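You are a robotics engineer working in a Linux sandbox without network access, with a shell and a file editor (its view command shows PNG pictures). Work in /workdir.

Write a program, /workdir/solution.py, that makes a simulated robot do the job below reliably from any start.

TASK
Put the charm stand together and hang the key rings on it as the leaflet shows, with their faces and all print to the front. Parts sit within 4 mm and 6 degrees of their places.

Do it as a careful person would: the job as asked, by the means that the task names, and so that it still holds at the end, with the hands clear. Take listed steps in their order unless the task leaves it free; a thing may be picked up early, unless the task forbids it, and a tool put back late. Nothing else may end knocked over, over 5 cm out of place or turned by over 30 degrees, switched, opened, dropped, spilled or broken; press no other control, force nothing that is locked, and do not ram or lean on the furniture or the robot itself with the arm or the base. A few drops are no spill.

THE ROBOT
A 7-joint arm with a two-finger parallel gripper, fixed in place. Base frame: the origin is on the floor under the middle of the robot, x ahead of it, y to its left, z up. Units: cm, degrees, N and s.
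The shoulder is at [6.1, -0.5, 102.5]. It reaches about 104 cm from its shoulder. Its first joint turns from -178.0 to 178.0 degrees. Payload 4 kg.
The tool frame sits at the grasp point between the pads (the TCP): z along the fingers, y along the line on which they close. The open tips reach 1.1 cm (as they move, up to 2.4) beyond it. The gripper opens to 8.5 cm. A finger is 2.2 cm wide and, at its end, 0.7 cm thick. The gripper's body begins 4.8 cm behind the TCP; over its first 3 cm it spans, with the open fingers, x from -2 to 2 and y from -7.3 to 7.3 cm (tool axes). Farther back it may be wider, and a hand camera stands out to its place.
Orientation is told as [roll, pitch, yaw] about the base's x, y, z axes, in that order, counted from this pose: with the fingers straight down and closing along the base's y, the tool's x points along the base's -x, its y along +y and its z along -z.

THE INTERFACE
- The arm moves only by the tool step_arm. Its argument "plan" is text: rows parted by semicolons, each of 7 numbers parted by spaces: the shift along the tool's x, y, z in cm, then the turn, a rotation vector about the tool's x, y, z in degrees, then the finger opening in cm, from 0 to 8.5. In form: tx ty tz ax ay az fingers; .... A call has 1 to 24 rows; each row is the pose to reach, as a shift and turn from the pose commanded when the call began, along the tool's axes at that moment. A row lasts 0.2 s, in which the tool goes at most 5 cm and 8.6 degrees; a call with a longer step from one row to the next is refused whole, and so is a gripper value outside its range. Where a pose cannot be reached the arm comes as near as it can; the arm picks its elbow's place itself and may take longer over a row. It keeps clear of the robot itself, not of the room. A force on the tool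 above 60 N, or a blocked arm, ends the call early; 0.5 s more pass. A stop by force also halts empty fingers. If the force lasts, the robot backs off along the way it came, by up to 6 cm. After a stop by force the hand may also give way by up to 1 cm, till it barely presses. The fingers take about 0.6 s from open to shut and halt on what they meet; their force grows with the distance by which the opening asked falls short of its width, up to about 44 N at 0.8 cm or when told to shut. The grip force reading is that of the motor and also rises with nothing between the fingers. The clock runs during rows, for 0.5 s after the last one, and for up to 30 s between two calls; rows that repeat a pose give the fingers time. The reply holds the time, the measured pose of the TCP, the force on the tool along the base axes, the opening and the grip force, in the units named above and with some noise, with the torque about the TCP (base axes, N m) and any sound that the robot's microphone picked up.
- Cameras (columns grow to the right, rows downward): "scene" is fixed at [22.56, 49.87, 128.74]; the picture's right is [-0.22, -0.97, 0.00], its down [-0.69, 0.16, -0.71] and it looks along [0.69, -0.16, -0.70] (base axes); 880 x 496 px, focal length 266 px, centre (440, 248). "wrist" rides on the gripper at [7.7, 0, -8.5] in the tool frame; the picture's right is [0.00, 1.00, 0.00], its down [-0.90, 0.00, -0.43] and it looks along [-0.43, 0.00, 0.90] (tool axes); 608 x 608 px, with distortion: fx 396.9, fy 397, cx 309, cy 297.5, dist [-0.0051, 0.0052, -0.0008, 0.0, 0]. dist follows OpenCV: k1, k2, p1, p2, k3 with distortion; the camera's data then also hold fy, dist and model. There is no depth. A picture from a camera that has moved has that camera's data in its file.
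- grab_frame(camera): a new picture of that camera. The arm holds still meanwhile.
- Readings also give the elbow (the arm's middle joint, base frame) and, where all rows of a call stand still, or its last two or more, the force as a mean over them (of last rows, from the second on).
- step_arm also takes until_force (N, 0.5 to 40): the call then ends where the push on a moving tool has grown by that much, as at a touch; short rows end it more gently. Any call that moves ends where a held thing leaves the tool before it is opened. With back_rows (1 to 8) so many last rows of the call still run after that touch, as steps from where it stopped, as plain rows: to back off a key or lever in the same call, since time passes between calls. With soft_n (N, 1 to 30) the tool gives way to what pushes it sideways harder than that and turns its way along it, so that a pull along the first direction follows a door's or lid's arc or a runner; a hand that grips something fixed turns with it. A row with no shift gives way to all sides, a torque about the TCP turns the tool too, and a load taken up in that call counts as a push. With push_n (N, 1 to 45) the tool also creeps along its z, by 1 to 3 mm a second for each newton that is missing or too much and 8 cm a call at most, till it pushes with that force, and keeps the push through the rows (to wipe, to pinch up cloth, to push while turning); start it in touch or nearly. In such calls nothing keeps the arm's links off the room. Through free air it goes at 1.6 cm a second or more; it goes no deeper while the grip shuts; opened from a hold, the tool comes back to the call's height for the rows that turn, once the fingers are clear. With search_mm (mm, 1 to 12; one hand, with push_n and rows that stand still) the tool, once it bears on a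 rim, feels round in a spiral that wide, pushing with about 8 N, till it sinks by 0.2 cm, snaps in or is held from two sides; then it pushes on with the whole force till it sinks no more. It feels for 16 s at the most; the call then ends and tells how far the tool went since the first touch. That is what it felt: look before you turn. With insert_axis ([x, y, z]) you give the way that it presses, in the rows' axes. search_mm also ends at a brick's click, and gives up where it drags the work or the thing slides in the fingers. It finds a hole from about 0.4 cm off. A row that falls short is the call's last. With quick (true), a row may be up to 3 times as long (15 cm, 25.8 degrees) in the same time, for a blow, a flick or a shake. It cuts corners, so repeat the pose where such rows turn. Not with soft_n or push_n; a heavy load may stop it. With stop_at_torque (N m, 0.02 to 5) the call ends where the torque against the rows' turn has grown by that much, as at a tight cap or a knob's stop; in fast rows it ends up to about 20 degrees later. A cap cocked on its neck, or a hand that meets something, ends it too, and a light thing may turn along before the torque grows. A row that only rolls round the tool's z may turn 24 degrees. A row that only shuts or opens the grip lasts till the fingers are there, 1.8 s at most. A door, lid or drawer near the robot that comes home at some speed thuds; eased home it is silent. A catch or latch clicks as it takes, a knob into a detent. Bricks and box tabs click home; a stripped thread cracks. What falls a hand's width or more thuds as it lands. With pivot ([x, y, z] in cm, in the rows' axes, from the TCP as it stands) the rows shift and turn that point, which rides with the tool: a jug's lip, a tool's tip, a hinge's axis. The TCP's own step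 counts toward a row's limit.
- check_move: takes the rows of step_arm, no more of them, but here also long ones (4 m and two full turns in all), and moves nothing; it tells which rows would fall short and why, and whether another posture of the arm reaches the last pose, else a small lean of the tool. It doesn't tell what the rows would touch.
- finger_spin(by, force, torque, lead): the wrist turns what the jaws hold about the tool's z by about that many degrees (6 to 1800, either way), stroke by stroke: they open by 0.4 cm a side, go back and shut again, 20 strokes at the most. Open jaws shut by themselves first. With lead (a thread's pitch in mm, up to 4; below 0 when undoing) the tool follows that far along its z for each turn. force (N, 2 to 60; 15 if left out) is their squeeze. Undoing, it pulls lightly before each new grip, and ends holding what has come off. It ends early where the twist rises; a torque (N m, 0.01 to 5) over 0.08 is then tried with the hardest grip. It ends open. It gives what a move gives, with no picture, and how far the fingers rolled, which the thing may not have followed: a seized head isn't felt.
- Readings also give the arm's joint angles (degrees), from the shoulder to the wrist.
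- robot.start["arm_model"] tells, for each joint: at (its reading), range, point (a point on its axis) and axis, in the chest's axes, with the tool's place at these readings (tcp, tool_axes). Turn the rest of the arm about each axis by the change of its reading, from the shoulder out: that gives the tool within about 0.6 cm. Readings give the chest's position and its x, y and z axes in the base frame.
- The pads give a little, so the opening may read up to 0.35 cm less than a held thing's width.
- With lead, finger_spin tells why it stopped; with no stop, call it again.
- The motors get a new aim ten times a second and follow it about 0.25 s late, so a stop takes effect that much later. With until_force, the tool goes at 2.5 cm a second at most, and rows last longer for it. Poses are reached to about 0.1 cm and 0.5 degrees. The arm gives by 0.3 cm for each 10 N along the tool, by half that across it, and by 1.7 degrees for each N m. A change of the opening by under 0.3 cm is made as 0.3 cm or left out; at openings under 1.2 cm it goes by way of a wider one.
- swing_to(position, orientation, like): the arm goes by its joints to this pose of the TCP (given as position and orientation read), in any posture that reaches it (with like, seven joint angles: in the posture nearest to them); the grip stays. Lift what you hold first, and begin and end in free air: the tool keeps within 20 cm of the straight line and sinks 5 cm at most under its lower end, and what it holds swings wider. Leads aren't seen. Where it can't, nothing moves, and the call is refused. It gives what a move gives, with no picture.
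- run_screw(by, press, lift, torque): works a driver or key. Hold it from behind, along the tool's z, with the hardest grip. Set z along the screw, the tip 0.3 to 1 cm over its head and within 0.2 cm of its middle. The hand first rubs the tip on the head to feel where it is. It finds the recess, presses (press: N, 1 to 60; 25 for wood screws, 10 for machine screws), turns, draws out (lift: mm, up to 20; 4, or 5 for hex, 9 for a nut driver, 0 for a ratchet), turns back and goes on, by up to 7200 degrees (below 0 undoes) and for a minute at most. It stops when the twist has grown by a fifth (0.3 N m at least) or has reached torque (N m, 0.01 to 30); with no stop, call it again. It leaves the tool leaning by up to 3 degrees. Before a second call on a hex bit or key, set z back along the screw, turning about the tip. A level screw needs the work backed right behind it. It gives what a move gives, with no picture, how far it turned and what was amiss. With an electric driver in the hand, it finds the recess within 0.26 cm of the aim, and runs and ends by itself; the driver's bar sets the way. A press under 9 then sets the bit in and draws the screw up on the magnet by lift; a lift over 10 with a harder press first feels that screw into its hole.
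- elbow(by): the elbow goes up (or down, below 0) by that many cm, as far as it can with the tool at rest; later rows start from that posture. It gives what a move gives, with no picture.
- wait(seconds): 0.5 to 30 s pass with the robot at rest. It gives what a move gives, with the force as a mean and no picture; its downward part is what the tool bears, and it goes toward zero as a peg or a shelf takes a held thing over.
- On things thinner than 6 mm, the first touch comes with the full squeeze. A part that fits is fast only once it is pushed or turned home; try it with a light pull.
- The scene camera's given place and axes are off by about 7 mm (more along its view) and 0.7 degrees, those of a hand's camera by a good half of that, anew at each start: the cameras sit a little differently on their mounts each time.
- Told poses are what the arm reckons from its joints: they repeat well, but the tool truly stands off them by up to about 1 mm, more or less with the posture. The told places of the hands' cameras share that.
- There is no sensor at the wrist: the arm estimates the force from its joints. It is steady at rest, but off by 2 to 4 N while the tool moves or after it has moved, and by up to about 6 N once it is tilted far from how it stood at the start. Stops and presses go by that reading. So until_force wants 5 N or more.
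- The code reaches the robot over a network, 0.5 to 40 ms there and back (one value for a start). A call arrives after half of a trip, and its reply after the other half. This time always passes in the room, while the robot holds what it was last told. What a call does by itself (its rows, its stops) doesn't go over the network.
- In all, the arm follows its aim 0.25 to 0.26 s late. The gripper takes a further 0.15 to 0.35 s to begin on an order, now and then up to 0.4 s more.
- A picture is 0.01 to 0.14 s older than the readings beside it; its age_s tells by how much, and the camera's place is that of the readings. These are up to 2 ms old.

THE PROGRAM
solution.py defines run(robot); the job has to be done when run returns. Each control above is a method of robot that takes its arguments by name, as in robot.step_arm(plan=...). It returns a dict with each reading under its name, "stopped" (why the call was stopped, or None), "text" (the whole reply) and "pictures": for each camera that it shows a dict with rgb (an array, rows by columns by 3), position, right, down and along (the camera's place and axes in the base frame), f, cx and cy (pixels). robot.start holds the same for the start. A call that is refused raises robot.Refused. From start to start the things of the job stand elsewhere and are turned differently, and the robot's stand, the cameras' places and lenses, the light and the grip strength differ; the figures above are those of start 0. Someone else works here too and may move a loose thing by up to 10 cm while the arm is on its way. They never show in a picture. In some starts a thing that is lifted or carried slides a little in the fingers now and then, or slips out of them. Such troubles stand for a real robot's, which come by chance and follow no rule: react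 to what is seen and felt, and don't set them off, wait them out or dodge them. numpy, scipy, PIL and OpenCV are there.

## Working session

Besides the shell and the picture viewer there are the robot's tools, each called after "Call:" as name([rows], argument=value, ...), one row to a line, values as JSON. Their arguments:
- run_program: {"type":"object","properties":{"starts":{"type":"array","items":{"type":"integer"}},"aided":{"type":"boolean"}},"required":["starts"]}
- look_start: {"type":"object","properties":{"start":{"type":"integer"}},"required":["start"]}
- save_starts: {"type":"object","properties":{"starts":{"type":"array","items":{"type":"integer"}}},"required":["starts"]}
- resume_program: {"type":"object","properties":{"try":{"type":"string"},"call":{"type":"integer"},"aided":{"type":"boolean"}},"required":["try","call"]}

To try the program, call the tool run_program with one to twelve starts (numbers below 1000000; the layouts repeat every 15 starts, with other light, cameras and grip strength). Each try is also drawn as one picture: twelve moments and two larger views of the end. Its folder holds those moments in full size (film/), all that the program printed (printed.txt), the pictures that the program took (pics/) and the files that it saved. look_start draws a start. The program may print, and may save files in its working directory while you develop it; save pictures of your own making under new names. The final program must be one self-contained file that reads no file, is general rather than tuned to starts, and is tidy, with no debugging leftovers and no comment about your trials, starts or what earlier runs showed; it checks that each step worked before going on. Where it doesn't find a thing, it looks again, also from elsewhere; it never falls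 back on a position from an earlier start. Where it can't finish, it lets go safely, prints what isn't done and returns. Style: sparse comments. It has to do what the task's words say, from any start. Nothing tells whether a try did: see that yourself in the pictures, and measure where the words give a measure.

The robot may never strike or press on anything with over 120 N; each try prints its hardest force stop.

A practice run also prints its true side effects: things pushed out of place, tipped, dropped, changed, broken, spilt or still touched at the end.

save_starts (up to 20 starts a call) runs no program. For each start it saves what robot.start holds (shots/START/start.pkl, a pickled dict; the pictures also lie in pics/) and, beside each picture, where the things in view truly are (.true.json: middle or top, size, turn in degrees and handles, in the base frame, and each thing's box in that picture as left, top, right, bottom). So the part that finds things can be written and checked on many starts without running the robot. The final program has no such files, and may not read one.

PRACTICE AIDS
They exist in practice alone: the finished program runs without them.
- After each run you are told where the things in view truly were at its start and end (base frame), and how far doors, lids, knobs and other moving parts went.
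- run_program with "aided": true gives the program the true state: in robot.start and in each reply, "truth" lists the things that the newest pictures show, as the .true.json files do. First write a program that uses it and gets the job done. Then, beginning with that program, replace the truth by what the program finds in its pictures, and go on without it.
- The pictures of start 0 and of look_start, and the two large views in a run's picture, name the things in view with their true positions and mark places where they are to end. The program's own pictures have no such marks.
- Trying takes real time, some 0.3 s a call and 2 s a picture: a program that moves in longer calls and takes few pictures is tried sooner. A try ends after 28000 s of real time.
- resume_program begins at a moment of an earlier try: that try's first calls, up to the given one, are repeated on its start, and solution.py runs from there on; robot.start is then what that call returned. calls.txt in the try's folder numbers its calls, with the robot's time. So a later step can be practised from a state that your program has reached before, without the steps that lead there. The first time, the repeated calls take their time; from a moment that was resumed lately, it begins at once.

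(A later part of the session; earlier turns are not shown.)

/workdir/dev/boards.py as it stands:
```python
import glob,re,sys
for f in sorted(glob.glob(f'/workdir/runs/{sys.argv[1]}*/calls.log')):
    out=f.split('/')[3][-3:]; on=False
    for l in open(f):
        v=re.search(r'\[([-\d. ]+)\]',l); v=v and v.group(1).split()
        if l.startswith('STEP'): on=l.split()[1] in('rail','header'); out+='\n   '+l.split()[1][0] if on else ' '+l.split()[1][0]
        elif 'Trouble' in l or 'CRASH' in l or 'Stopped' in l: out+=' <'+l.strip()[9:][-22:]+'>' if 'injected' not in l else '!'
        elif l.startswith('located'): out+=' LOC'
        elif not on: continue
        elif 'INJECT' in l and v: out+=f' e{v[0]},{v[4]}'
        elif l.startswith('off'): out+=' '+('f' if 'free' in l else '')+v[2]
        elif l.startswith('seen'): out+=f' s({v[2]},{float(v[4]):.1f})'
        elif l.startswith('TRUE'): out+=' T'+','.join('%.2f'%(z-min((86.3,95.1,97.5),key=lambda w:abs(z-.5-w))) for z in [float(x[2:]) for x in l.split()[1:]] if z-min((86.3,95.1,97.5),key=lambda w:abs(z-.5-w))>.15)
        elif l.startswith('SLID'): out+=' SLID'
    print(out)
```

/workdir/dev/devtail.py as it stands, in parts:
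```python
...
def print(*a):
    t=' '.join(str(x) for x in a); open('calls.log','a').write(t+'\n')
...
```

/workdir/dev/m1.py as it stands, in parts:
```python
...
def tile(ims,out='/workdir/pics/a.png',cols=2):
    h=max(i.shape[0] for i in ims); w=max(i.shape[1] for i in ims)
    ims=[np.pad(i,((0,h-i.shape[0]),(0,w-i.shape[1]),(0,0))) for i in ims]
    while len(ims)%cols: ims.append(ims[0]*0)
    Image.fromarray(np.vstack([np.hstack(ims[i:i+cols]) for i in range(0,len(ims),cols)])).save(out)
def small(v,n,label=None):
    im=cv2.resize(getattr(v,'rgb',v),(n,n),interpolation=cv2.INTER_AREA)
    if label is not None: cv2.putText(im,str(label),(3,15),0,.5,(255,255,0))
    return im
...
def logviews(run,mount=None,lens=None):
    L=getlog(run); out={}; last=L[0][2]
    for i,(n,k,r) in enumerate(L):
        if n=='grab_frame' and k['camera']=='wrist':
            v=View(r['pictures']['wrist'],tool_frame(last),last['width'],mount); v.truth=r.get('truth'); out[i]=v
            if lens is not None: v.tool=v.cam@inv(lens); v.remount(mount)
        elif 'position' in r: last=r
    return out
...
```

Call:
run_program(starts=[318,320,321,322,323,324,325,326], aided=true)

```text
start 318: the program ran to its end; ended at 404 s after 209 calls; force stops 0; side effects: none; picture: runs/052_start318/film.png
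truly, at the start (base frame, cm): slotted stand base middle [56.7, 32.2, 75.2], turned 162.0 degrees; stepped side panel middle [76.2, 17.2, 85.4], turned -43.0 degrees; stepped side panel middle [81.7, 12.0, 85.4], turned -43.0 degrees; peg rail middle [35.5, 42.3, 76.1], turned 41.0 degrees; peg rail middle [31.5, 46.8, 76.1], turned 41.0 degrees; header sign middle [26.7, 52.3, 78.4], turned 41.0 degrees; price tag middle [68.2, 2.9, 76.5], turned -17.0 degrees; pink clay dish middle [58.6, -5.3, 75.1], turned 91.0 degrees; green clay dish middle [76.1, -4.4, 75.1], turned 163.0 degrees; orange cat key ring middle [37.2, 18.7, 77.3], turned -55.0 degrees; green cat key ring middle [47.8, 3.4, 77.3], turned -55.0 degrees; orange cat key ring middle [40.7, 13.6, 77.3], turned -55.0 degrees; green cat key ring middle [44.2, 8.5, 77.3], turned -55.0 degrees; blue bear key ring middle [45.7, 17.0, 77.3], turned -55.0 degrees; yellow bear key ring middle [49.2, 11.9, 77.3], turned -55.0 degrees; blue bear key ring middle [52.7, 6.8, 77.3], turned -55.0 degrees
truly, at the end (base frame, cm): slotted stand base middle [55.0, 33.3, 75.2], turned -17.0 degrees; stepped side panel middle [66.6, 32.9, 85.4], turned -17.0 degrees; stepped side panel middle [45.2, 39.4, 85.4], turned -17.0 degrees; peg rail middle [55.8, 35.8, 95.2], turned -17.0 degrees; peg rail middle [54.6, 32.0, 86.4], turned -17.0 degrees; header sign middle [56.9, 39.6, 97.5], turned -17.0 degrees; price tag middle [68.2, 2.9, 76.5], turned -17.0 degrees; pink clay dish middle [58.6, -5.3, 75.1], turned 91.0 degrees; green clay dish middle [76.1, -4.4, 75.1], turned 163.0 degrees; orange cat key ring middle [37.2, 18.7, 77.3], turned -55.0 degrees; green cat key ring middle [47.8, 3.4, 77.3], turned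 -55.0 degrees; orange cat key ring middle [40.7, 13.6, 77.3], turned -55.0 degrees; green cat key ring middle [44.2, 8.5, 77.3], turned -55.0 degrees; blue bear key ring middle [45.7, 17.0, 77.3], turned -55.0 degrees; yellow bear key ring middle [49.2, 11.9, 77.3], turned -55.0 degrees; blue bear key ring middle [52.7, 6.8, 77.3], turned -55.0 degrees

start 320: the program ran to its end; ended at 418 s after 207 calls; force stops 0; side effects: none; picture: runs/052_start320/film.png
truly, at the start (base frame, cm): slotted stand base middle [63.7, 38.6, 75.2], turned -28.0 degrees; stepped side panel middle [82.3, 22.7, 85.4], turned -20.0 degrees; stepped side panel middle [89.4, 20.1, 85.4], turned -20.0 degrees; peg rail middle [40.5, 43.8, 76.1], turned 49.0 degrees; peg rail middle [36.0, 47.8, 76.1], turned 49.0 degrees; header sign middle [30.5, 52.6, 78.4], turned 49.0 degrees; price tag middle [70.6, 15.5, 76.5], turned -58.0 degrees; pink clay dish middle [63.3, 11.8, 75.1], turned -65.0 degrees; green clay dish middle [74.7, -6.3, 75.1], turned 152.0 degrees; orange cat key ring middle [38.2, 30.1, 77.3], turned -49.0 degrees; green cat key ring middle [50.4, 16.1, 77.3], turned -49.0 degrees; orange cat key ring middle [42.3, 25.4, 77.3], turned -49.0 degrees; green cat key ring middle [46.3, 20.7, 77.3], turned -49.0 degrees; blue bear key ring middle [46.8, 29.4, 77.3], turned -49.0 degrees; yellow bear key ring middle [50.8, 24.7, 77.3], turned -49.0 degrees; blue bear key ring middle [54.9, 20.0, 77.3], turned -49.0 degrees
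truly, at the end (base frame, cm): slotted stand base middle [64.0, 38.6, 75.2], turned -14.0 degrees; stepped side panel middle [75.6, 38.7, 85.4], turned -14.0 degrees; stepped side panel middle [53.9, 44.2, 85.4], turned -14.0 degrees; peg rail middle [64.7, 41.1, 95.2], turned -14.0 degrees; peg rail middle [63.7, 37.3, 86.4], turned -14.0 degrees; header sign middle [65.7, 44.9, 97.5], turned -14.0 degrees; price tag middle [70.6, 15.5, 76.5], turned -58.0 degrees; pink clay dish middle [63.3, 11.8, 75.1], turned -65.0 degrees; green clay dish middle [74.7, -6.3, 75.1], turned 152.0 degrees; orange cat key ring middle [38.2, 30.1, 77.3], turned -49.0 degrees; green cat key ring middle [50.4, 16.1, 77.3], turned -49.0 degrees; orange cat key ring middle [42.3, 25.4, 77.3], turned -49.0 degrees; green cat key ring middle [46.3, 20.7, 77.3], turned -49.0 degrees; blue bear key ring middle [46.8, 29.4, 77.3], turned -49.0 degrees; yellow bear key ring middle [50.8, 24.7, 77.3], turned -49.0 degrees; blue bear key ring middle [54.9, 20.0, 77.3], turned -49.0 degrees

start 321: the program ran to its end; ended at 439 s after 253 calls; force stops 0; side effects: none; picture: runs/052_start321/film.png
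truly, at the start (base frame, cm): slotted stand base middle [70.3, 33.5, 75.2], turned 53.0 degrees; stepped side panel middle [83.2, 15.2, 85.4], turned -57.0 degrees; stepped side panel middle [87.4, 8.8, 85.4], turned -57.0 degrees; peg rail middle [41.4, 36.5, 76.1], turned 31.0 degrees; peg rail middle [38.3, 41.7, 76.1], turned 31.0 degrees; header sign middle [34.6, 48.0, 78.4], turned 31.0 degrees; price tag middle [72.2, 9.2, 76.5], turned -22.0 degrees; pink clay dish middle [78.0, -12.5, 75.1], turned -81.0 degrees; green clay dish middle [69.6, -4.1, 75.1], turned 39.0 degrees; orange cat key ring middle [44.2, 25.3, 77.3], turned -61.0 degrees; green cat key ring middle [53.2, 9.0, 77.3], turned -61.0 degrees; orange cat key ring middle [47.2, 19.8, 77.3], turned -61.0 degrees; green cat key ring middle [50.2, 14.4, 77.3], turned -61.0 degrees; blue bear key ring middle [52.5, 22.7, 77.3], turned -61.0 degrees; yellow bear key ring middle [55.4, 17.3, 77.3], turned -61.0 degrees; blue bear key ring middle [58.4, 11.9, 77.3], turned -61.0 degrees
truly, at the end (base frame, cm): slotted stand base middle [69.3, 33.9, 75.2], turned -11.0 degrees; stepped side panel middle [80.9, 34.7, 85.4], turned -11.0 degrees; stepped side panel middle [58.9, 39.0, 85.4], turned -11.0 degrees; peg rail middle [69.9, 36.6, 95.2], turned -11.0 degrees; peg rail middle [69.1, 32.6, 86.4], turned -11.0 degrees; header sign middle [70.6, 40.4, 97.5], turned -11.0 degrees; price tag middle [72.2, 9.2, 76.5], turned -22.0 degrees; pink clay dish middle [78.0, -12.5, 75.1], turned -81.0 degrees; green clay dish middle [69.6, -4.1, 75.1], turned 39.0 degrees; orange cat key ring middle [44.2, 25.3, 77.3], turned -61.0 degrees; green cat key ring middle [53.2, 9.0, 77.3], turned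 -61.0 degrees; orange cat key ring middle [47.2, 19.8, 77.3], turned -61.0 degrees; green cat key ring middle [50.2, 14.4, 77.3], turned -61.0 degrees; blue bear key ring middle [52.5, 22.7, 77.3], turned -61.0 degrees; yellow bear key ring middle [55.4, 17.3, 77.3], turned -61.0 degrees; blue bear key ring middle [58.4, 11.9, 77.3], turned -61.0 degrees

start 322: the program ran to its end; ended at 382 s after 208 calls; force stops 0; side effects: none; picture: runs/052_start322/film.png
truly, at the start (base frame, cm): slotted stand base middle [68.8, 32.1, 75.2], turned -49.0 degrees; stepped side panel middle [82.6, 15.4, 85.4], turned -41.0 degrees; stepped side panel middle [88.3, 10.4, 85.4], turned -41.0 degrees; peg rail middle [40.6, 40.1, 76.1], turned 46.0 degrees; peg rail middle [36.3, 44.3, 76.1], turned 46.0 degrees; header sign middle [31.1, 49.4, 78.4], turned 46.0 degrees; price tag middle [75.0, 3.8, 76.5], turned -37.0 degrees; pink clay dish middle [83.5, -1.2, 75.1], turned 68.0 degrees; green clay dish middle [63.6, -0.9, 75.1], turned -90.0 degrees; orange cat key ring middle [43.6, 25.4, 77.3], turned -55.0 degrees; green cat key ring middle [54.2, 10.1, 77.3], turned -55.0 degrees; orange cat key ring middle [47.1, 20.3, 77.3], turned -55.0 degrees; green cat key ring middle [50.6, 15.2, 77.3], turned -55.0 degrees; blue bear key ring middle [52.0, 23.7, 77.3], turned -55.0 degrees; yellow bear key ring middle [55.6, 18.6, 77.3], turned -55.0 degrees; blue bear key ring middle [59.1, 13.5, 77.3], turned -55.0 degrees
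truly, at the end (base frame, cm): slotted stand base middle [66.2, 36.2, 75.2], turned -14.0 degrees; stepped side panel middle [77.8, 36.4, 85.4], turned -14.0 degrees; stepped side panel middle [56.0, 41.9, 85.4], turned -14.0 degrees; peg rail middle [66.8, 38.8, 95.2], turned -14.0 degrees; peg rail middle [65.8, 34.9, 86.4], turned -14.0 degrees; header sign middle [67.7, 42.6, 97.5], turned -14.0 degrees; price tag middle [75.0, 3.8, 76.5], turned -37.0 degrees; pink clay dish middle [83.5, -1.2, 75.1], turned 68.0 degrees; green clay dish middle [63.6, -0.9, 75.1], turned -90.0 degrees; orange cat key ring middle [43.6, 25.4, 77.3], turned -55.0 degrees; green cat key ring middle [54.2, 10.1, 77.3], turned -55.0 degrees; orange cat key ring middle [47.1, 20.3, 77.3], turned -55.0 degrees; green cat key ring middle [50.6, 15.2, 77.3], turned -55.0 degrees; blue bear key ring middle [52.0, 23.7, 77.3], turned -55.0 degrees; yellow bear key ring middle [55.6, 18.6, 77.3], turned -55.0 degrees; blue bear key ring middle [59.1, 13.5, 77.3], turned -55.0 degrees

start 323: the program ran to its end; ended at 475 s after 248 calls; force stops 0; side effects: none; picture: runs/052_start323/film.png
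truly, at the start (base frame, cm): slotted stand base middle [65.7, 33.0, 75.2], turned -44.0 degrees; stepped side panel middle [76.6, 17.6, 85.4], turned -39.0 degrees; stepped side panel middle [82.4, 12.8, 85.4], turned -39.0 degrees; peg rail middle [52.6, 49.8, 76.1], turned 47.0 degrees; peg rail middle [48.2, 53.9, 76.1], turned 47.0 degrees; header sign middle [42.8, 58.9, 78.4], turned 47.0 degrees; price tag middle [72.3, 6.3, 76.5], turned -12.0 degrees; pink clay dish middle [67.7, -5.0, 75.1], turned 126.0 degrees; green clay dish middle [101.3, 13.1, 75.1], turned -131.0 degrees; orange cat key ring middle [43.4, 20.7, 77.3], turned -35.0 degrees; green cat key ring middle [58.5, 9.9, 77.3], turned -35.0 degrees; orange cat key ring middle [48.4, 17.1, 77.3], turned -35.0 degrees; green cat key ring middle [53.5, 13.5, 77.3], turned -35.0 degrees; blue bear key ring middle [51.9, 22.0, 77.3], turned -35.0 degrees; yellow bear key ring middle [56.9, 18.4, 77.3], turned -35.0 degrees; blue bear key ring middle [62.0, 14.8, 77.3], turned -35.0 degrees
truly, at the end (base frame, cm): slotted stand base middle [62.0, 33.2, 75.2], turned -25.0 degrees; stepped side panel middle [73.4, 31.1, 85.4], turned -25.0 degrees; stepped side panel middle [53.1, 40.7, 85.4], turned -25.0 degrees; peg rail middle [63.1, 35.6, 95.2], turned -25.0 degrees; peg rail middle [61.4, 32.0, 86.4], turned -25.0 degrees; header sign middle [64.8, 39.2, 97.5], turned -25.0 degrees; price tag middle [72.3, 6.3, 76.5], turned -12.0 degrees; pink clay dish middle [67.7, -5.0, 75.1], turned 126.0 degrees; green clay dish middle [101.3, 13.1, 75.1], turned -131.0 degrees; orange cat key ring middle [43.4, 20.7, 77.3], turned -35.0 degrees; green cat key ring middle [58.5, 9.9, 77.3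], turned -35.0 degrees; orange cat key ring middle [48.4, 17.1, 77.3], turned -35.0 degrees; green cat key ring middle [53.5, 13.5, 77.3], turned -35.0 degrees; blue bear key ring middle [51.9, 22.0, 77.3], turned -35.0 degrees; yellow bear key ring middle [56.9, 18.4, 77.3], turned -35.0 degrees; blue bear key ring middle [62.0, 14.8, 77.3], turned -35.0 degrees

start 324: the program ran to its end; ended at 367 s after 197 calls; force stops 0; side effects: none; picture: runs/052_start324/film.png
truly, at the start (base frame, cm): slotted stand base middle [56.2, 38.9, 75.2], turned -3.0 degrees; stepped side panel middle [75.0, 25.1, 85.4], turned -48.0 degrees; stepped side panel middle [80.1, 19.4, 85.4], turned -48.0 degrees; peg rail middle [33.8, 46.8, 76.1], turned 44.0 degrees; peg rail middle [29.6, 51.2, 76.1], turned 44.0 degrees; header sign middle [24.6, 56.5, 78.4], turned 44.0 degrees; price tag middle [61.6, 8.7, 76.5], turned -23.0 degrees; pink clay dish middle [70.5, -6.5, 75.1], turned 152.0 degrees; green clay dish middle [82.9, 8.2, 75.1], turned -160.0 degrees; orange cat key ring middle [26.8, 26.3, 77.3], turned -48.0 degrees; green cat key ring middle [39.2, 12.5, 77.3], turned -48.0 degrees; orange cat key ring middle [30.9, 21.7, 77.3], turned -48.0 degrees; green cat key ring middle [35.1, 17.1, 77.3], turned -48.0 degrees; blue bear key ring middle [35.4, 25.7, 77.3], turned -48.0 degrees; yellow bear key ring middle [39.5, 21.1, 77.3], turned -48.0 degrees; blue bear key ring middle [43.7, 16.5, 77.3], turned -48.0 degrees
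truly, at the end (base frame, cm): slotted stand base middle [55.9, 39.1, 75.2], turned -2.0 degrees; stepped side panel middle [67.2, 41.7, 85.4], turned -2.0 degrees; stepped side panel middle [44.8, 42.6, 85.4], turned -2.0 degrees; peg rail middle [56.0, 41.8, 95.2], turned -2.0 degrees; peg rail middle [55.8, 37.8, 86.4], turned -2.0 degrees; header sign middle [56.2, 45.7, 97.5], turned -2.0 degrees; price tag middle [61.6, 8.7, 76.5], turned -23.0 degrees; pink clay dish middle [70.5, -6.5, 75.1], turned 152.0 degrees; green clay dish middle [82.9, 8.2, 75.1], turned -160.0 degrees; orange cat key ring middle [26.8, 26.3, 77.3], turned -48.0 degrees; green cat key ring middle [39.2, 12.5, 77.3], turned -48.0 degrees; orange cat key ring middle [30.9, 21.7, 77.3], turned -48.0 degrees; green cat key ring middle [35.1, 17.1, 77.3], turned -48.0 degrees; blue bear key ring middle [35.4, 25.7, 77.3], turned -48.0 degrees; yellow bear key ring middle [39.5, 21.1, 77.3], turned -48.0 degrees; blue bear key ring middle [43.7, 16.5, 77.3], turned -48.0 degrees

start 325: the program ran to its end; ended at 349 s after 187 calls; force stops 0; side effects: none; picture: runs/052_start325/film.png
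truly, at the start (base frame, cm): slotted stand base middle [66.3, 41.8, 75.2], turned 166.0 degrees; stepped side panel middle [82.4, 21.9, 85.4], turned -77.0 degrees; stepped side panel middle [84.1, 14.5, 85.4], turned -77.0 degrees; peg rail middle [44.3, 49.8, 76.1], turned 43.0 degrees; peg rail middle [40.3, 54.2, 76.1], turned 43.0 degrees; header sign middle [35.3, 59.5, 78.4], turned 43.0 degrees; price tag middle [73.0, 7.7, 76.5], turned -62.0 degrees; pink clay dish middle [67.0, 0.7, 75.1], turned -153.0 degrees; green clay dish middle [76.8, -6.2, 75.1], turned 99.0 degrees; orange cat key ring middle [44.2, 24.4, 77.3], turned -47.0 degrees; green cat key ring middle [56.9, 10.8, 77.3], turned -47.0 degrees; orange cat key ring middle [48.4, 19.9, 77.3], turned -47.0 degrees; green cat key ring middle [52.7, 15.3, 77.3], turned -47.0 degrees; blue bear key ring middle [52.8, 24.0, 77.3], turned -47.0 degrees; yellow bear key ring middle [57.0, 19.4, 77.3], turned -47.0 degrees; blue bear key ring middle [61.3, 14.9, 77.3], turned -47.0 degrees
truly, at the end (base frame, cm): slotted stand base middle [62.9, 40.4, 75.2], turned -11.0 degrees; stepped side panel middle [74.4, 41.1, 85.4], turned -12.0 degrees; stepped side panel middle [61.5, 41.1, 76.8], turned 54.0 degrees; peg rail middle [44.3, 49.8, 76.1], turned 43.0 degrees; peg rail middle [40.3, 54.2, 76.1], turned 43.0 degrees; header sign middle [35.3, 59.5, 78.4], turned 43.0 degrees; pink clay dish middle [67.0, 0.7, 75.1], turned -153.0 degrees; green clay dish middle [76.8, -6.2, 75.1], turned 99.0 degrees; orange cat key ring middle [44.2, 24.4, 77.3], turned -47.0 degrees; green cat key ring middle [56.9, 10.8, 77.3], turned -47.0 degrees; orange cat key ring middle [48.4, 19.9, 77.3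], turned -47.0 degrees; green cat key ring middle [52.7, 15.3, 77.3], turned -47.0 degrees; blue bear key ring middle [52.8, 24.0, 77.3], turned -47.0 degrees; yellow bear key ring middle [57.0, 19.4, 77.3], turned -47.0 degrees; blue bear key ring middle [61.3, 14.9, 77.3], turned -47.0 degrees; yellow bear key ring middle [48.5, 28.5, 77.3], turned -47.0 degrees

start 326: the program ran to its end; ended at 508 s after 277 calls; force stops 0; side effects: none; picture: runs/052_start326/film.png
truly, at the start (base frame, cm): slotted stand base middle [62.3, 33.5, 75.2], turned 133.0 degrees; stepped side panel middle [86.0, 31.3, 85.4], turned -48.0 degrees; stepped side panel middle [91.0, 25.6, 85.4], turned -48.0 degrees; peg rail middle [39.9, 43.3, 76.1], turned 21.0 degrees; peg rail middle [37.7, 48.8, 76.1], turned 21.0 degrees; header sign middle [35.0, 55.7, 78.4], turned 21.0 degrees; price tag middle [78.1, 19.9, 76.5], turned -70.0 degrees; pink clay dish middle [72.9, 8.9, 75.1], turned -91.0 degrees; green clay dish middle [74.6, -7.4, 75.1], turned -120.0 degrees; orange cat key ring middle [45.0, 24.1, 77.3], turned -53.0 degrees; green cat key ring middle [56.2, 9.3, 77.3], turned -53.0 degrees; orange cat key ring middle [48.7, 19.2, 77.3], turned -53.0 degrees; green cat key ring middle [52.5, 14.2, 77.3], turned -53.0 degrees; blue bear key ring middle [53.5, 22.8, 77.3], turned -53.0 degrees; yellow bear key ring middle [57.3, 17.8, 77.3], turned -53.0 degrees; blue bear key ring middle [61.0, 12.9, 77.3], turned -53.0 degrees
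truly, at the end (base frame, cm): slotted stand base middle [66.1, 37.9, 75.2], turned -11.0 degrees; stepped side panel middle [77.7, 38.7, 85.4], turned -11.0 degrees; stepped side panel middle [55.7, 43.0, 85.4], turned -11.0 degrees; peg rail middle [66.6, 40.6, 95.2], turned -11.0 degrees; peg rail middle [65.8, 36.6, 86.4], turned -11.0 degrees; header sign middle [67.4, 44.4, 97.5], turned -11.0 degrees; price tag middle [78.1, 19.9, 76.5], turned -70.0 degrees; pink clay dish middle [72.9, 8.9, 75.1], turned -91.0 degrees; green clay dish middle [74.6, -7.4, 75.1], turned -120.0 degrees; orange cat key ring middle [45.0, 24.1, 77.3], turned -53.0 degrees; green cat key ring middle [56.2, 9.3, 77.3], turned -53.0 degrees; orange cat key ring middle [48.7, 19.2, 77.3], turned -53.0 degrees; green cat key ring middle [52.5, 14.2, 77.3], turned -53.0 degrees; blue bear key ring middle [53.5, 22.8, 77.3], turned -53.0 degrees; yellow bear key ring middle [57.3, 17.8, 77.3], turned -53.0 degrees; blue bear key ring middle [61.0, 12.9, 77.3], turned -53.0 degrees
```

```bash
cd /workdir && python3 dev/boards.py 052 | cut -c1-260
```

```text
318 s s
   r e0.18,-0.99 1.26 0.79 f-0.09 s(0.18,0.3) s(-0.03,0.1) T
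   r SLID SLID SLID e-0.39,-0.69 1.56 1.52 1.5 1.52 1.49 1.48 0.04 s(0.13,0.1) s(-0.04,0.0) T
   h e0.15,-0.57 f-0.16 s(0.09,0.8) s(0.01,0.1) T
320 s s
   r e-0.45,-0.06 1.29 1.25 1.24 1.26 1.19 0.78 0.54 s(0.11,-0.3) s(-0.03,0.0) T
   r e-0.27,-0.81 1.4 1.38 1.38 1.37 1.39 1.4 f-0.05 s(0.05,0.0) s(-0.05,-0.1) T
   h e0.24,-1.43 1.58 1.58 1.55 1.54 0.91 0.85 s(0.02,0.1) s(0.,-0.0) T
321 s!!!! s s
   r e-0.2,-0.91 0.93 0.92 s(0.54,1.7) s(0.72,3.5) T0.80 <ot quite in its place.> 0.11 s(0.12,-1.6) s(-0.03,-0.0) T
   r e-0.45,0.66 1.76 1.76 1.73 1.71 1.71 1.74 1.17 1.12 s(0.31,-2.6) s(0.57,-2.9) T0.70 <ot quite in its place.> f-0.07 s(0.03,-1.3) s(-0.04,-0.0) T
   h e0.15,-0.03 0.23 s(0.12,-0.6) s(0.,0.0) T
322 s!!!! s s
   r e0.38,0.88 1.48 1.48 1.48 1.45 f0.02 s(0.09,-0.1) s(-0.03,0.0) T
   r e-0.44,0.36 1.75 1.73 1.73 1.72 1.72 1.69 0.23 s(-0.04,-1.0) s(-0.05,-0.0) T
   h e0.18,0.3 f-0.05 s(-0.05,-0.8) s(0.,0.0) T
323 s!!!! s s
   r e0.33,-0.74 1.7 1.69 1.68 1.67 1.67 0.23 s(0.11,-0.7) s(-0.05,0.1) T
   r <ed out of the fingers.> LOC
   r e0.32,-0.41 1.85 1.85 1.81 1.82 1.8 0.36 0.36 s(0.04,-0.7) s(-0.06,0.1) T
   h e0.21,-0.57 1.52 1.51 1.49 1.48 1.46 0.05 s(-0.01,-0.1) s(0.01,0.1) T
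324 s s
   r e0.22,0.05 0.95 0.88 s(0.87,-3.0) s(0.72,-3.7) T0.80 <ot quite in its place.> f0.11 s(0.19,-0.5) s(-0.04,0.0) T
   r e-0.42,-0.21 1.65 1.63 1.64 1.62 1.58 1.59 0.15 s(0.27,-1.5) s(-0.06,-0.0) T
   h e0.4,0. 1.6 1.58 1.57 1.56 1.54 1.51 0.08 s(0.15,-1.4) s(0.01,0.1) T
325 s s <ed out of the fingers.> LOC <e hand cannot take it.> LOC <e hand cannot take it.> LOC <e hand cannot take it.> LOC <e hand cannot take it.> LOC <e hand cannot take it.> LOC <e hand cannot take it.>
326 s!!!! s s
   r e-0.4,0.66 1.41 1.4 1.41 1.39 0.62 0.61 s(0.55,3.0) s(0.68,3.6) T0.80 <ot quite in its place.> f-0.05 s(-0.05,-0.6) s(-0.04,-0.0) T
   r e0.42,0.02 1.5 1.49 1.48 1.48 1.48 1.46 f0.02 s(-0.1,-1.6) s(-0.05,-0.1) T
   h e-0.41,-0.35 1.42 1.39 1.41 1.4 1.39 1.38 1.38 0.12 s(-0.1,-0.8) s(-0.01,-0.3) T
```

```bash
cd /workdir
grep -v "^  #" runs/052_start325/calls.log | sed -n '/STEP side/,$p' | cut -c1-130 | sed -n 12,30p; grep -n "left the" runs/052_start325/calls.log | cut -c1-200; sed -n '/^def pinch_sites/,/^def further_ways/p' dev/src/e2_ways.py; sed -n '/^def rests/,$p' dev/src/e2_ways.py; cd dev; python3 - <<'E'
from m1 import *
V=logviews('052_start325'); ks=sorted(V); print(ks[-26:])
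tile([small(V[k],400,k) for k in ks[-21:-18]],cols=3)
E
```

```text
STEP side panel 1.5 tilt 50 0.9 0.0
look panel holder [-0.07 -0.03 -0.03  0.04  0.12  0.38] 0.95 0.86 320
held [-0.02  0.03 -0.03 -0.04 -0.02 -0.02] 0.87
load [ 0.04 -0.01  0.04  0.07 -0.18 -0.06] 1.0 133 0.87
Trouble: the load slipped out of the fingers.
! DROP side panel [54.1 40.3 80.5]
  reg [-0.05  0.08 -0.02  0.1  -0.14  0.1   0.36 -0.77 -7.95  0.07 -0.05  0.07  0.06 -0.07 -0.01] 0.73
fallen [0.15 0.14 0.12 0.1  0.1 ] 0.18
  reg [ 0.03  0.01 -0.03  0.04 -0.06  0.03  0.09  0.08  0.06 -0.02  0.08  0.07 -0.02 -0.05 -0.01] 0.78
fallen [0.65 0.65 0.65 0.65 0.65] 0.86
located side panel [61.5 41.1 76.8] axes up [ 1.    0.01 -0.  ]
SAVED L0 at call 119
rest -1.98
Trouble: the side panel is where the hand cannot take it.
ease -0.21 [1. 1. 1. 1. 1.]
  reg [-0.04  0.11 -0.06 -0.   -0.05  0.   -0.06 -0.01 -0.06 -0.06 -0.02  0.04 -0.04  0.04  0.01] 0.75
fallen [0.66] 0.89
located side panel [61.5 41.2 76.8] axes up [ 1.    0.01 -0.  ]
SAVED L1 at call 136
92:  #100 step_ t=201 p=[53.01, 36.7, 88.74] w=0.00 F=[0, 2, -2] q=[-15, 53, -55, 108, 7, 2, 52] stopped in row 12: the held thing left the tool; the commanded pose is now the measured one
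def pinch_sites(shape):
    """Where the finger tips may go: the deepest point, the line of closing, the side they come from, and the width."""
    if shape is RAIL:
        yield (0, -1.8, PEG_Z), X, -Y, 5.8
    for side in (-1, 1):
        if shape is PANEL:
            for z in (15.0, 18.0):
                yield (-side * HALF, 2.2, z), Y, side * X, 6.0
        elif shape in (RAIL, HEADER):
            top = 2 * shape.middle[2]
            for x in (0, -5, 5, -9.5, 9.5) + (-2, 2) * (shape is HEADER):
                yield (x, -side * HALF, top / 2), Z, side * Y, top
                yield (x, 0, top / 2 + side * (top / 2 - 1.8)), Y, side * Z, 2 * HALF
            for z in (1.6,) if shape is RAIL else (1.2, 3.9, 6.6):
                yield (side * 11.3, 0, z), Y, side * X, 2 * HALF
        elif shape is DISH:
            for a in range(0, 180, 30):
                yield Z * (0.8 if side > 0 else DISH_TOP), heading(a), side * Z, 2 * DISH_R
        elif shape is TAG:
            yield (0, -side * 0.15, 2.7), X, side * Y, 5.0
        else:
            yield (0, -side * 0.39, 1.7), X, side * Y, 3.82


def holds(shape):
    """Ways to take a part that lies anyhow. A board taken by its faces may roll as the fingers close."""
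    for point, closing, side, width in pinch_sites(shape):
        site = frame(point, axes_of(closing, side))
        lever = abs(point[0]) if shape in (RAIL, HEADER) else 0.3 * point[2] if shape is PANEL else 0
        rolls = (0, -13, 13, -26, 26) if shape is RAIL and side[2] else (0,)
        for azimuth, lean, roll in itertools.product((0, 180), (-45, -30, -15, 0, 15, 25, 35, 45, 55), rolls):
            grasp = low_pinch(0.08, azimuth, lean, width, 0.7)
            take = site @ frame(0.9 * Z, turn(X * roll)) @ shift(z=-0.9) @ grasp
            play, cost = min(1.2 + abs(roll) / 40, 8.5 - width), abs(lean) / 60 + lever / 4 + (roll / 15) ** 2
            yield Way(site @ grasp, width, play, [], cost, take=take)


def further_ways(shape, seat):
def rests(shape):
    """Frames in which a part is let go so that it comes to lie better, and how it then lies; the best come first.

    Panels go on the base, rails and the header on top of the panels, small parts on the panels' holder."""
    if shape is PANEL:
        yield [(frame((9.5, 0, BASE_TOP + HALF), axes_of(side * Y, -X)),) * 2 for side in (-1, 1)]
    elif shape in (RAIL, HEADER):
        y, z = (1.0, 0.0) if shape is RAIL else (1.7, RAIL_TOP - LAP)
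        middle = (-1.0, SLOT_Y + y, BASE_TOP - TAB + PANEL_TOP + HALF + z)
        for back, top in ((Z, -Y), (-Z, -Y), (-Z, Y), (Z, Y)):
            yield [(frame(middle, axes_of(back, top)) @ shift(z=-shape.middle[2]),) * 2]
    else:
        def tipped(spin, tilt, yaw):
            T = frame(R=turn(Z * yaw)) @ frame(2.5 * Y * (shape is not DISH), turn(X * tilt) @ turn(Z * spin))
            return shift(z=PANEL_BLOCK_TOP - carry(T, shape.outline)[:, 2].min()) @ T

        if shape is DISH:
            yield [(tipped(spin, 0, 0),) * 2 for spin in range(0, 360, 30)]
            yield [(tipped(spin, -50, 0), tipped(spin, 0, 0)) for spin in range(0, 360, 30)]
        else:
            for spin, tilt in ((180, 90), (180, 60), (180, 35), (180, 22), (0, 90)):
                yield [(tipped(spin, tilt, yaw), tipped(spin, 90, yaw)) for yaw in (0, -30, 30)]
[80, 82, 90, 94, 98, 104, 107, 110, 113, 116, 119, 122, 125, 136, 139, 142, 145, 148, 151, 154, 157, 160, 163, 166, 169, 180]
```

View /workdir/pics/a.png

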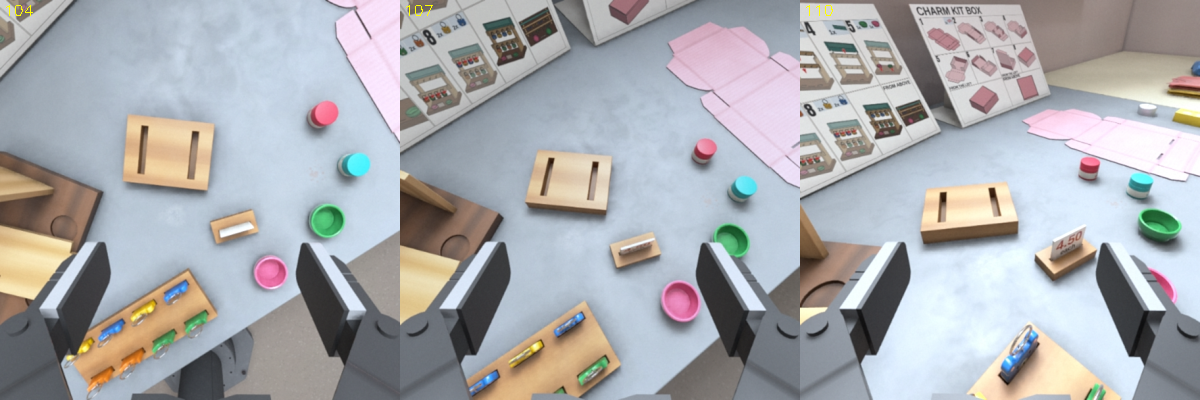

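```bash
cd /workdir && ls && ls dev/src && wc -l dev/src/* && cat dev/build.py && cat dev/go.sh
```

```text
dev
pics
runs
shots
solution.py
start0
a_geom.py
b_shapes.py
c2_find.py
c3_fallen.py
c_view.py
d_arm.py
e2_ways.py
e3_drag.py
e_world.py
f_job.py
   194 dev/src/a_geom.py
   208 dev/src/b_shapes.py
   171 dev/src/c2_find.py
   216 dev/src/c3_fallen.py
   176 dev/src/c_view.py
   191 dev/src/d_arm.py
   219 dev/src/e2_ways.py
   105 dev/src/e3_drag.py
   149 dev/src/e_world.py
   728 dev/src/f_job.py
  2357 total
import sys,glob,base64
args=sys.argv[1:]
src=''.join(open(f).read() for f in sorted(glob.glob('/workdir/dev/src/*.py'),key=lambda f:f.split('/')[-1].replace('2_','z').replace('3_','zz')))
if args and args[0]!='final':
    if args[0]!='-': src+='\n'+open(args[0]).read()
    src+='\nSTATE=%r\n'%(base64.b64encode(open(args[1],'rb').read()) if len(args)>1 else None)
    src+=open('/workdir/dev/devtail.py').read()
else:
    import re; src=re.sub(r'(?m)^ *debug\(.*\n','',src)
open('/workdir/solution.py','w').write(src)
compile(src,'s','exec')
#!/bin/bash
# go.sh 'DROPS expr' LAST 'ROWS'
cd /workdir; (cat dev/x11.py; echo "DROPS=lambda rng: $1"; echo "LAST=${2:-99}"; echo "ROWS=${3:-(5,17)}") > /tmp/x.py; python3 dev/build.py /tmp/x.py
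cd /tmp && python3 -c "import runpy; runpy.run_path(\"/workdir/solution.py\"); print(\"loads\")"
```

```bash
cd /workdir && cat dev/src/e_world.py
```

```text
# ---------------------------------------------------------------- the table and what is on it

def misfit(shape, A, B):
    """Shift of the shape's middle and its turn from frame A to frame B."""
    d = gap(A @ frame(shape.middle), B @ frame(shape.middle))
    return d * (1, 1, 1, 1, 1, shape is not DISH)


class Thing:
    """A shape whose frame is kept relative to what carries it; `place` is where on the base it has been set.

    A part that is `lost` may lie as in one of the `hints`; `missed` lists the grasps that have failed on it.
    A thing is `steady` if it seemed to have moved but was found where it had been."""

    def __init__(self, name, shape, local=None, parent=None, colour=None):
        self.name, self.shape, self.local, self.parent, self.colour = name, shape, local, parent, colour
        self.place, self.lost, self.fallen, self.tint = None, False, False, None
        self.hints, self.missed, self.steady = [], [], False

    @property
    def hung(self):
        return self.shape in (CAT, BEAR) and self.place is not None

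    @property
    def T(self):
        return self.local if self.parent is None else self.parent.T @ self.local

    @property
    def root(self):
        return self if self.parent is None else self.parent.root

    @property
    def known(self):
        return self.root.T is not None and not (self.lost and self.hints)

    @property
    def seat(self):
        """Its frame within its root's."""
        return np.eye(4) if self.parent is None else self.parent.seat @ self.local

    def seated(self, slack=0.4):
        """Whether it is in its place; a board is judged by its higher end, which may rest on top of the panel."""
        d = misfit(self.shape, self.place, self.local)
        rise = (d[2] + np.radians(abs(d[4])) * SLOT_X) / 2 if self.shape in (RAIL, HEADER) else d[2]
        return max(norm(d[:2]), rise, norm(d[3:]) / 13) < slack

    def put(self, T, parent=None):
        self.parent, self.local = parent, T if parent is None else inv(parent.T) @ T


class World:
    def __init__(self):
        self.things = []

    def add(self, *args, **options):
        self.things.append(Thing(*args, **options))
        return self.things[-1]

    def family(self, root):
        return [t for t in self.things if t.root is root]

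    def whole(self, root):
        """The shape of a thing with all that it carries and that can't swing."""
        return group([(t.shape, t.seat) for t in self.family(root) if not t.hung])

    def solids(self, without=()):
        return [(t.T, t.shape.boxes) for t in self.things if t not in without and t.known]


def distances(solids, P, r):
    """How far spheres are from the solids and the table, up to 4 cm."""
    least = np.minimum(P[..., 2] - r - TABLE, 4.0)
    for T, boxes in solids:
        lo, hi = (boxes[:, 0] - boxes[:, 1]).min(0), (boxes[:, 0] + boxes[:, 1]).max(0)
        near = norm(P - carry(T, (lo + hi) / 2)) - r - norm(hi - lo) / 2 < least
        if near.any():
            least[near] = np.minimum(least[near], box_distance(P[near], T, boxes) - (r + 0 * least)[near])
    return least


def clearance(solids, balls, poses):
    """For each pose, the least distance of the spheres, given in the tool's frame."""
    return distances(solids, np.array([carry(T, balls[:, :3]) for T in poses]), balls[:, 3]).min(1)


def path_poses(waypoints, step=1.0):
    poses = [waypoints[0]]
    for A, B in zip(waypoints, waypoints[1:]):
        d = gap(A, B)
        count = int(np.ceil((norm(d[:3]) + 0.25 * norm(d[3:])) / step + 1e-6))
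        poses += [A @ nudge(d * (i + 1) / count) for i in range(count)]
    return poses


def raised(T, z):
    """T lifted to that height, and drawn in if the arm's reach asks for it."""
    T = shift(z=max(0, z - T[2, 3])) @ T
    for _ in range(30):
        wrist = T[:3, 3] - WRIST_BACK * T[:3, 2] - SHOULDER
        if norm(wrist) < REACH[1]:
            break
        T = frame(-heading(bearing(wrist + SHOULDER))) @ T
    return T


def span(poses):
    """The way gone at each pose, a degree counting as a quarter of a centimetre."""
    steps = [gap(A, B) for A, B in zip(poses, poses[1:])]
    return np.cumsum([0] + [norm(d[:3]) + 0.25 * norm(d[3:]) for d in steps])


def halfway(A, B):
    """A tool frame between two; a large turn goes by way of the camera's being uppermost."""
    if norm(gap(A, B)[3:]) < 110:
        return between(A, B, 0.5)
    p = (A[:3, 3] + B[:3, 3]) / 2
    x, y, z = A[:3, 2] + B[:3, 2] + 0.5 * heading(bearing(p))
    return aim(p, np.degrees(np.arctan2(y, x)), np.degrees(np.arctan2(np.hypot(x, y), -z)))


def route(solids, balls, start, goal, margin=2.5):
    """Waypoints from start to goal that keep clear and within reach."""
    options = [[goal]]
    for out, back in itertools.product((0, 7), repeat=2):
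        first, last = start @ shift(z=-out), goal @ shift(z=-back)
        for z in np.arange(min(first[2, 3], last[2, 3]), 124, 4):
            A, B = raised(first, z), raised(last, z)
            middle = halfway(A, B)
            outward = heading(bearing(middle[:3, 3]))
            options += [[first, A, frame(outward * d) @ middle, B, last, goal] for d in (0, -7, 7, -14)]
    ends = 0.8 * clearance(solids, balls, [start, goal]) - 0.05
    reach = min(0, reach_margin(start), reach_margin(goal)) - 0.3
    best = -np.inf, None
    for waypoints in sorted(options, key=lambda option: span([start, *option])[-1]):
        if min(map(reach_margin, path_poses([start, *waypoints], 6))) < reach:
            continue
        poses = path_poses([start, *waypoints], 2)
        gone = span(poses)
        need = np.minimum(margin, np.minimum(ends[0] + 0.15 * gone, ends[1] + 0.15 * (gone[-1] - gone)))
        room = clearance(solids, balls, poses)
        if (room - need).min() >= 0:
            return waypoints
        if room.min() > min(0.5, *ends) - 0.3:
            best = max(best, (np.minimum(room - need, 0).min(), waypoints), key=lambda b: b[0])
    if best[1] is None:
        raise Trouble('there is no clear way for the arm')
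    return best[1]
```

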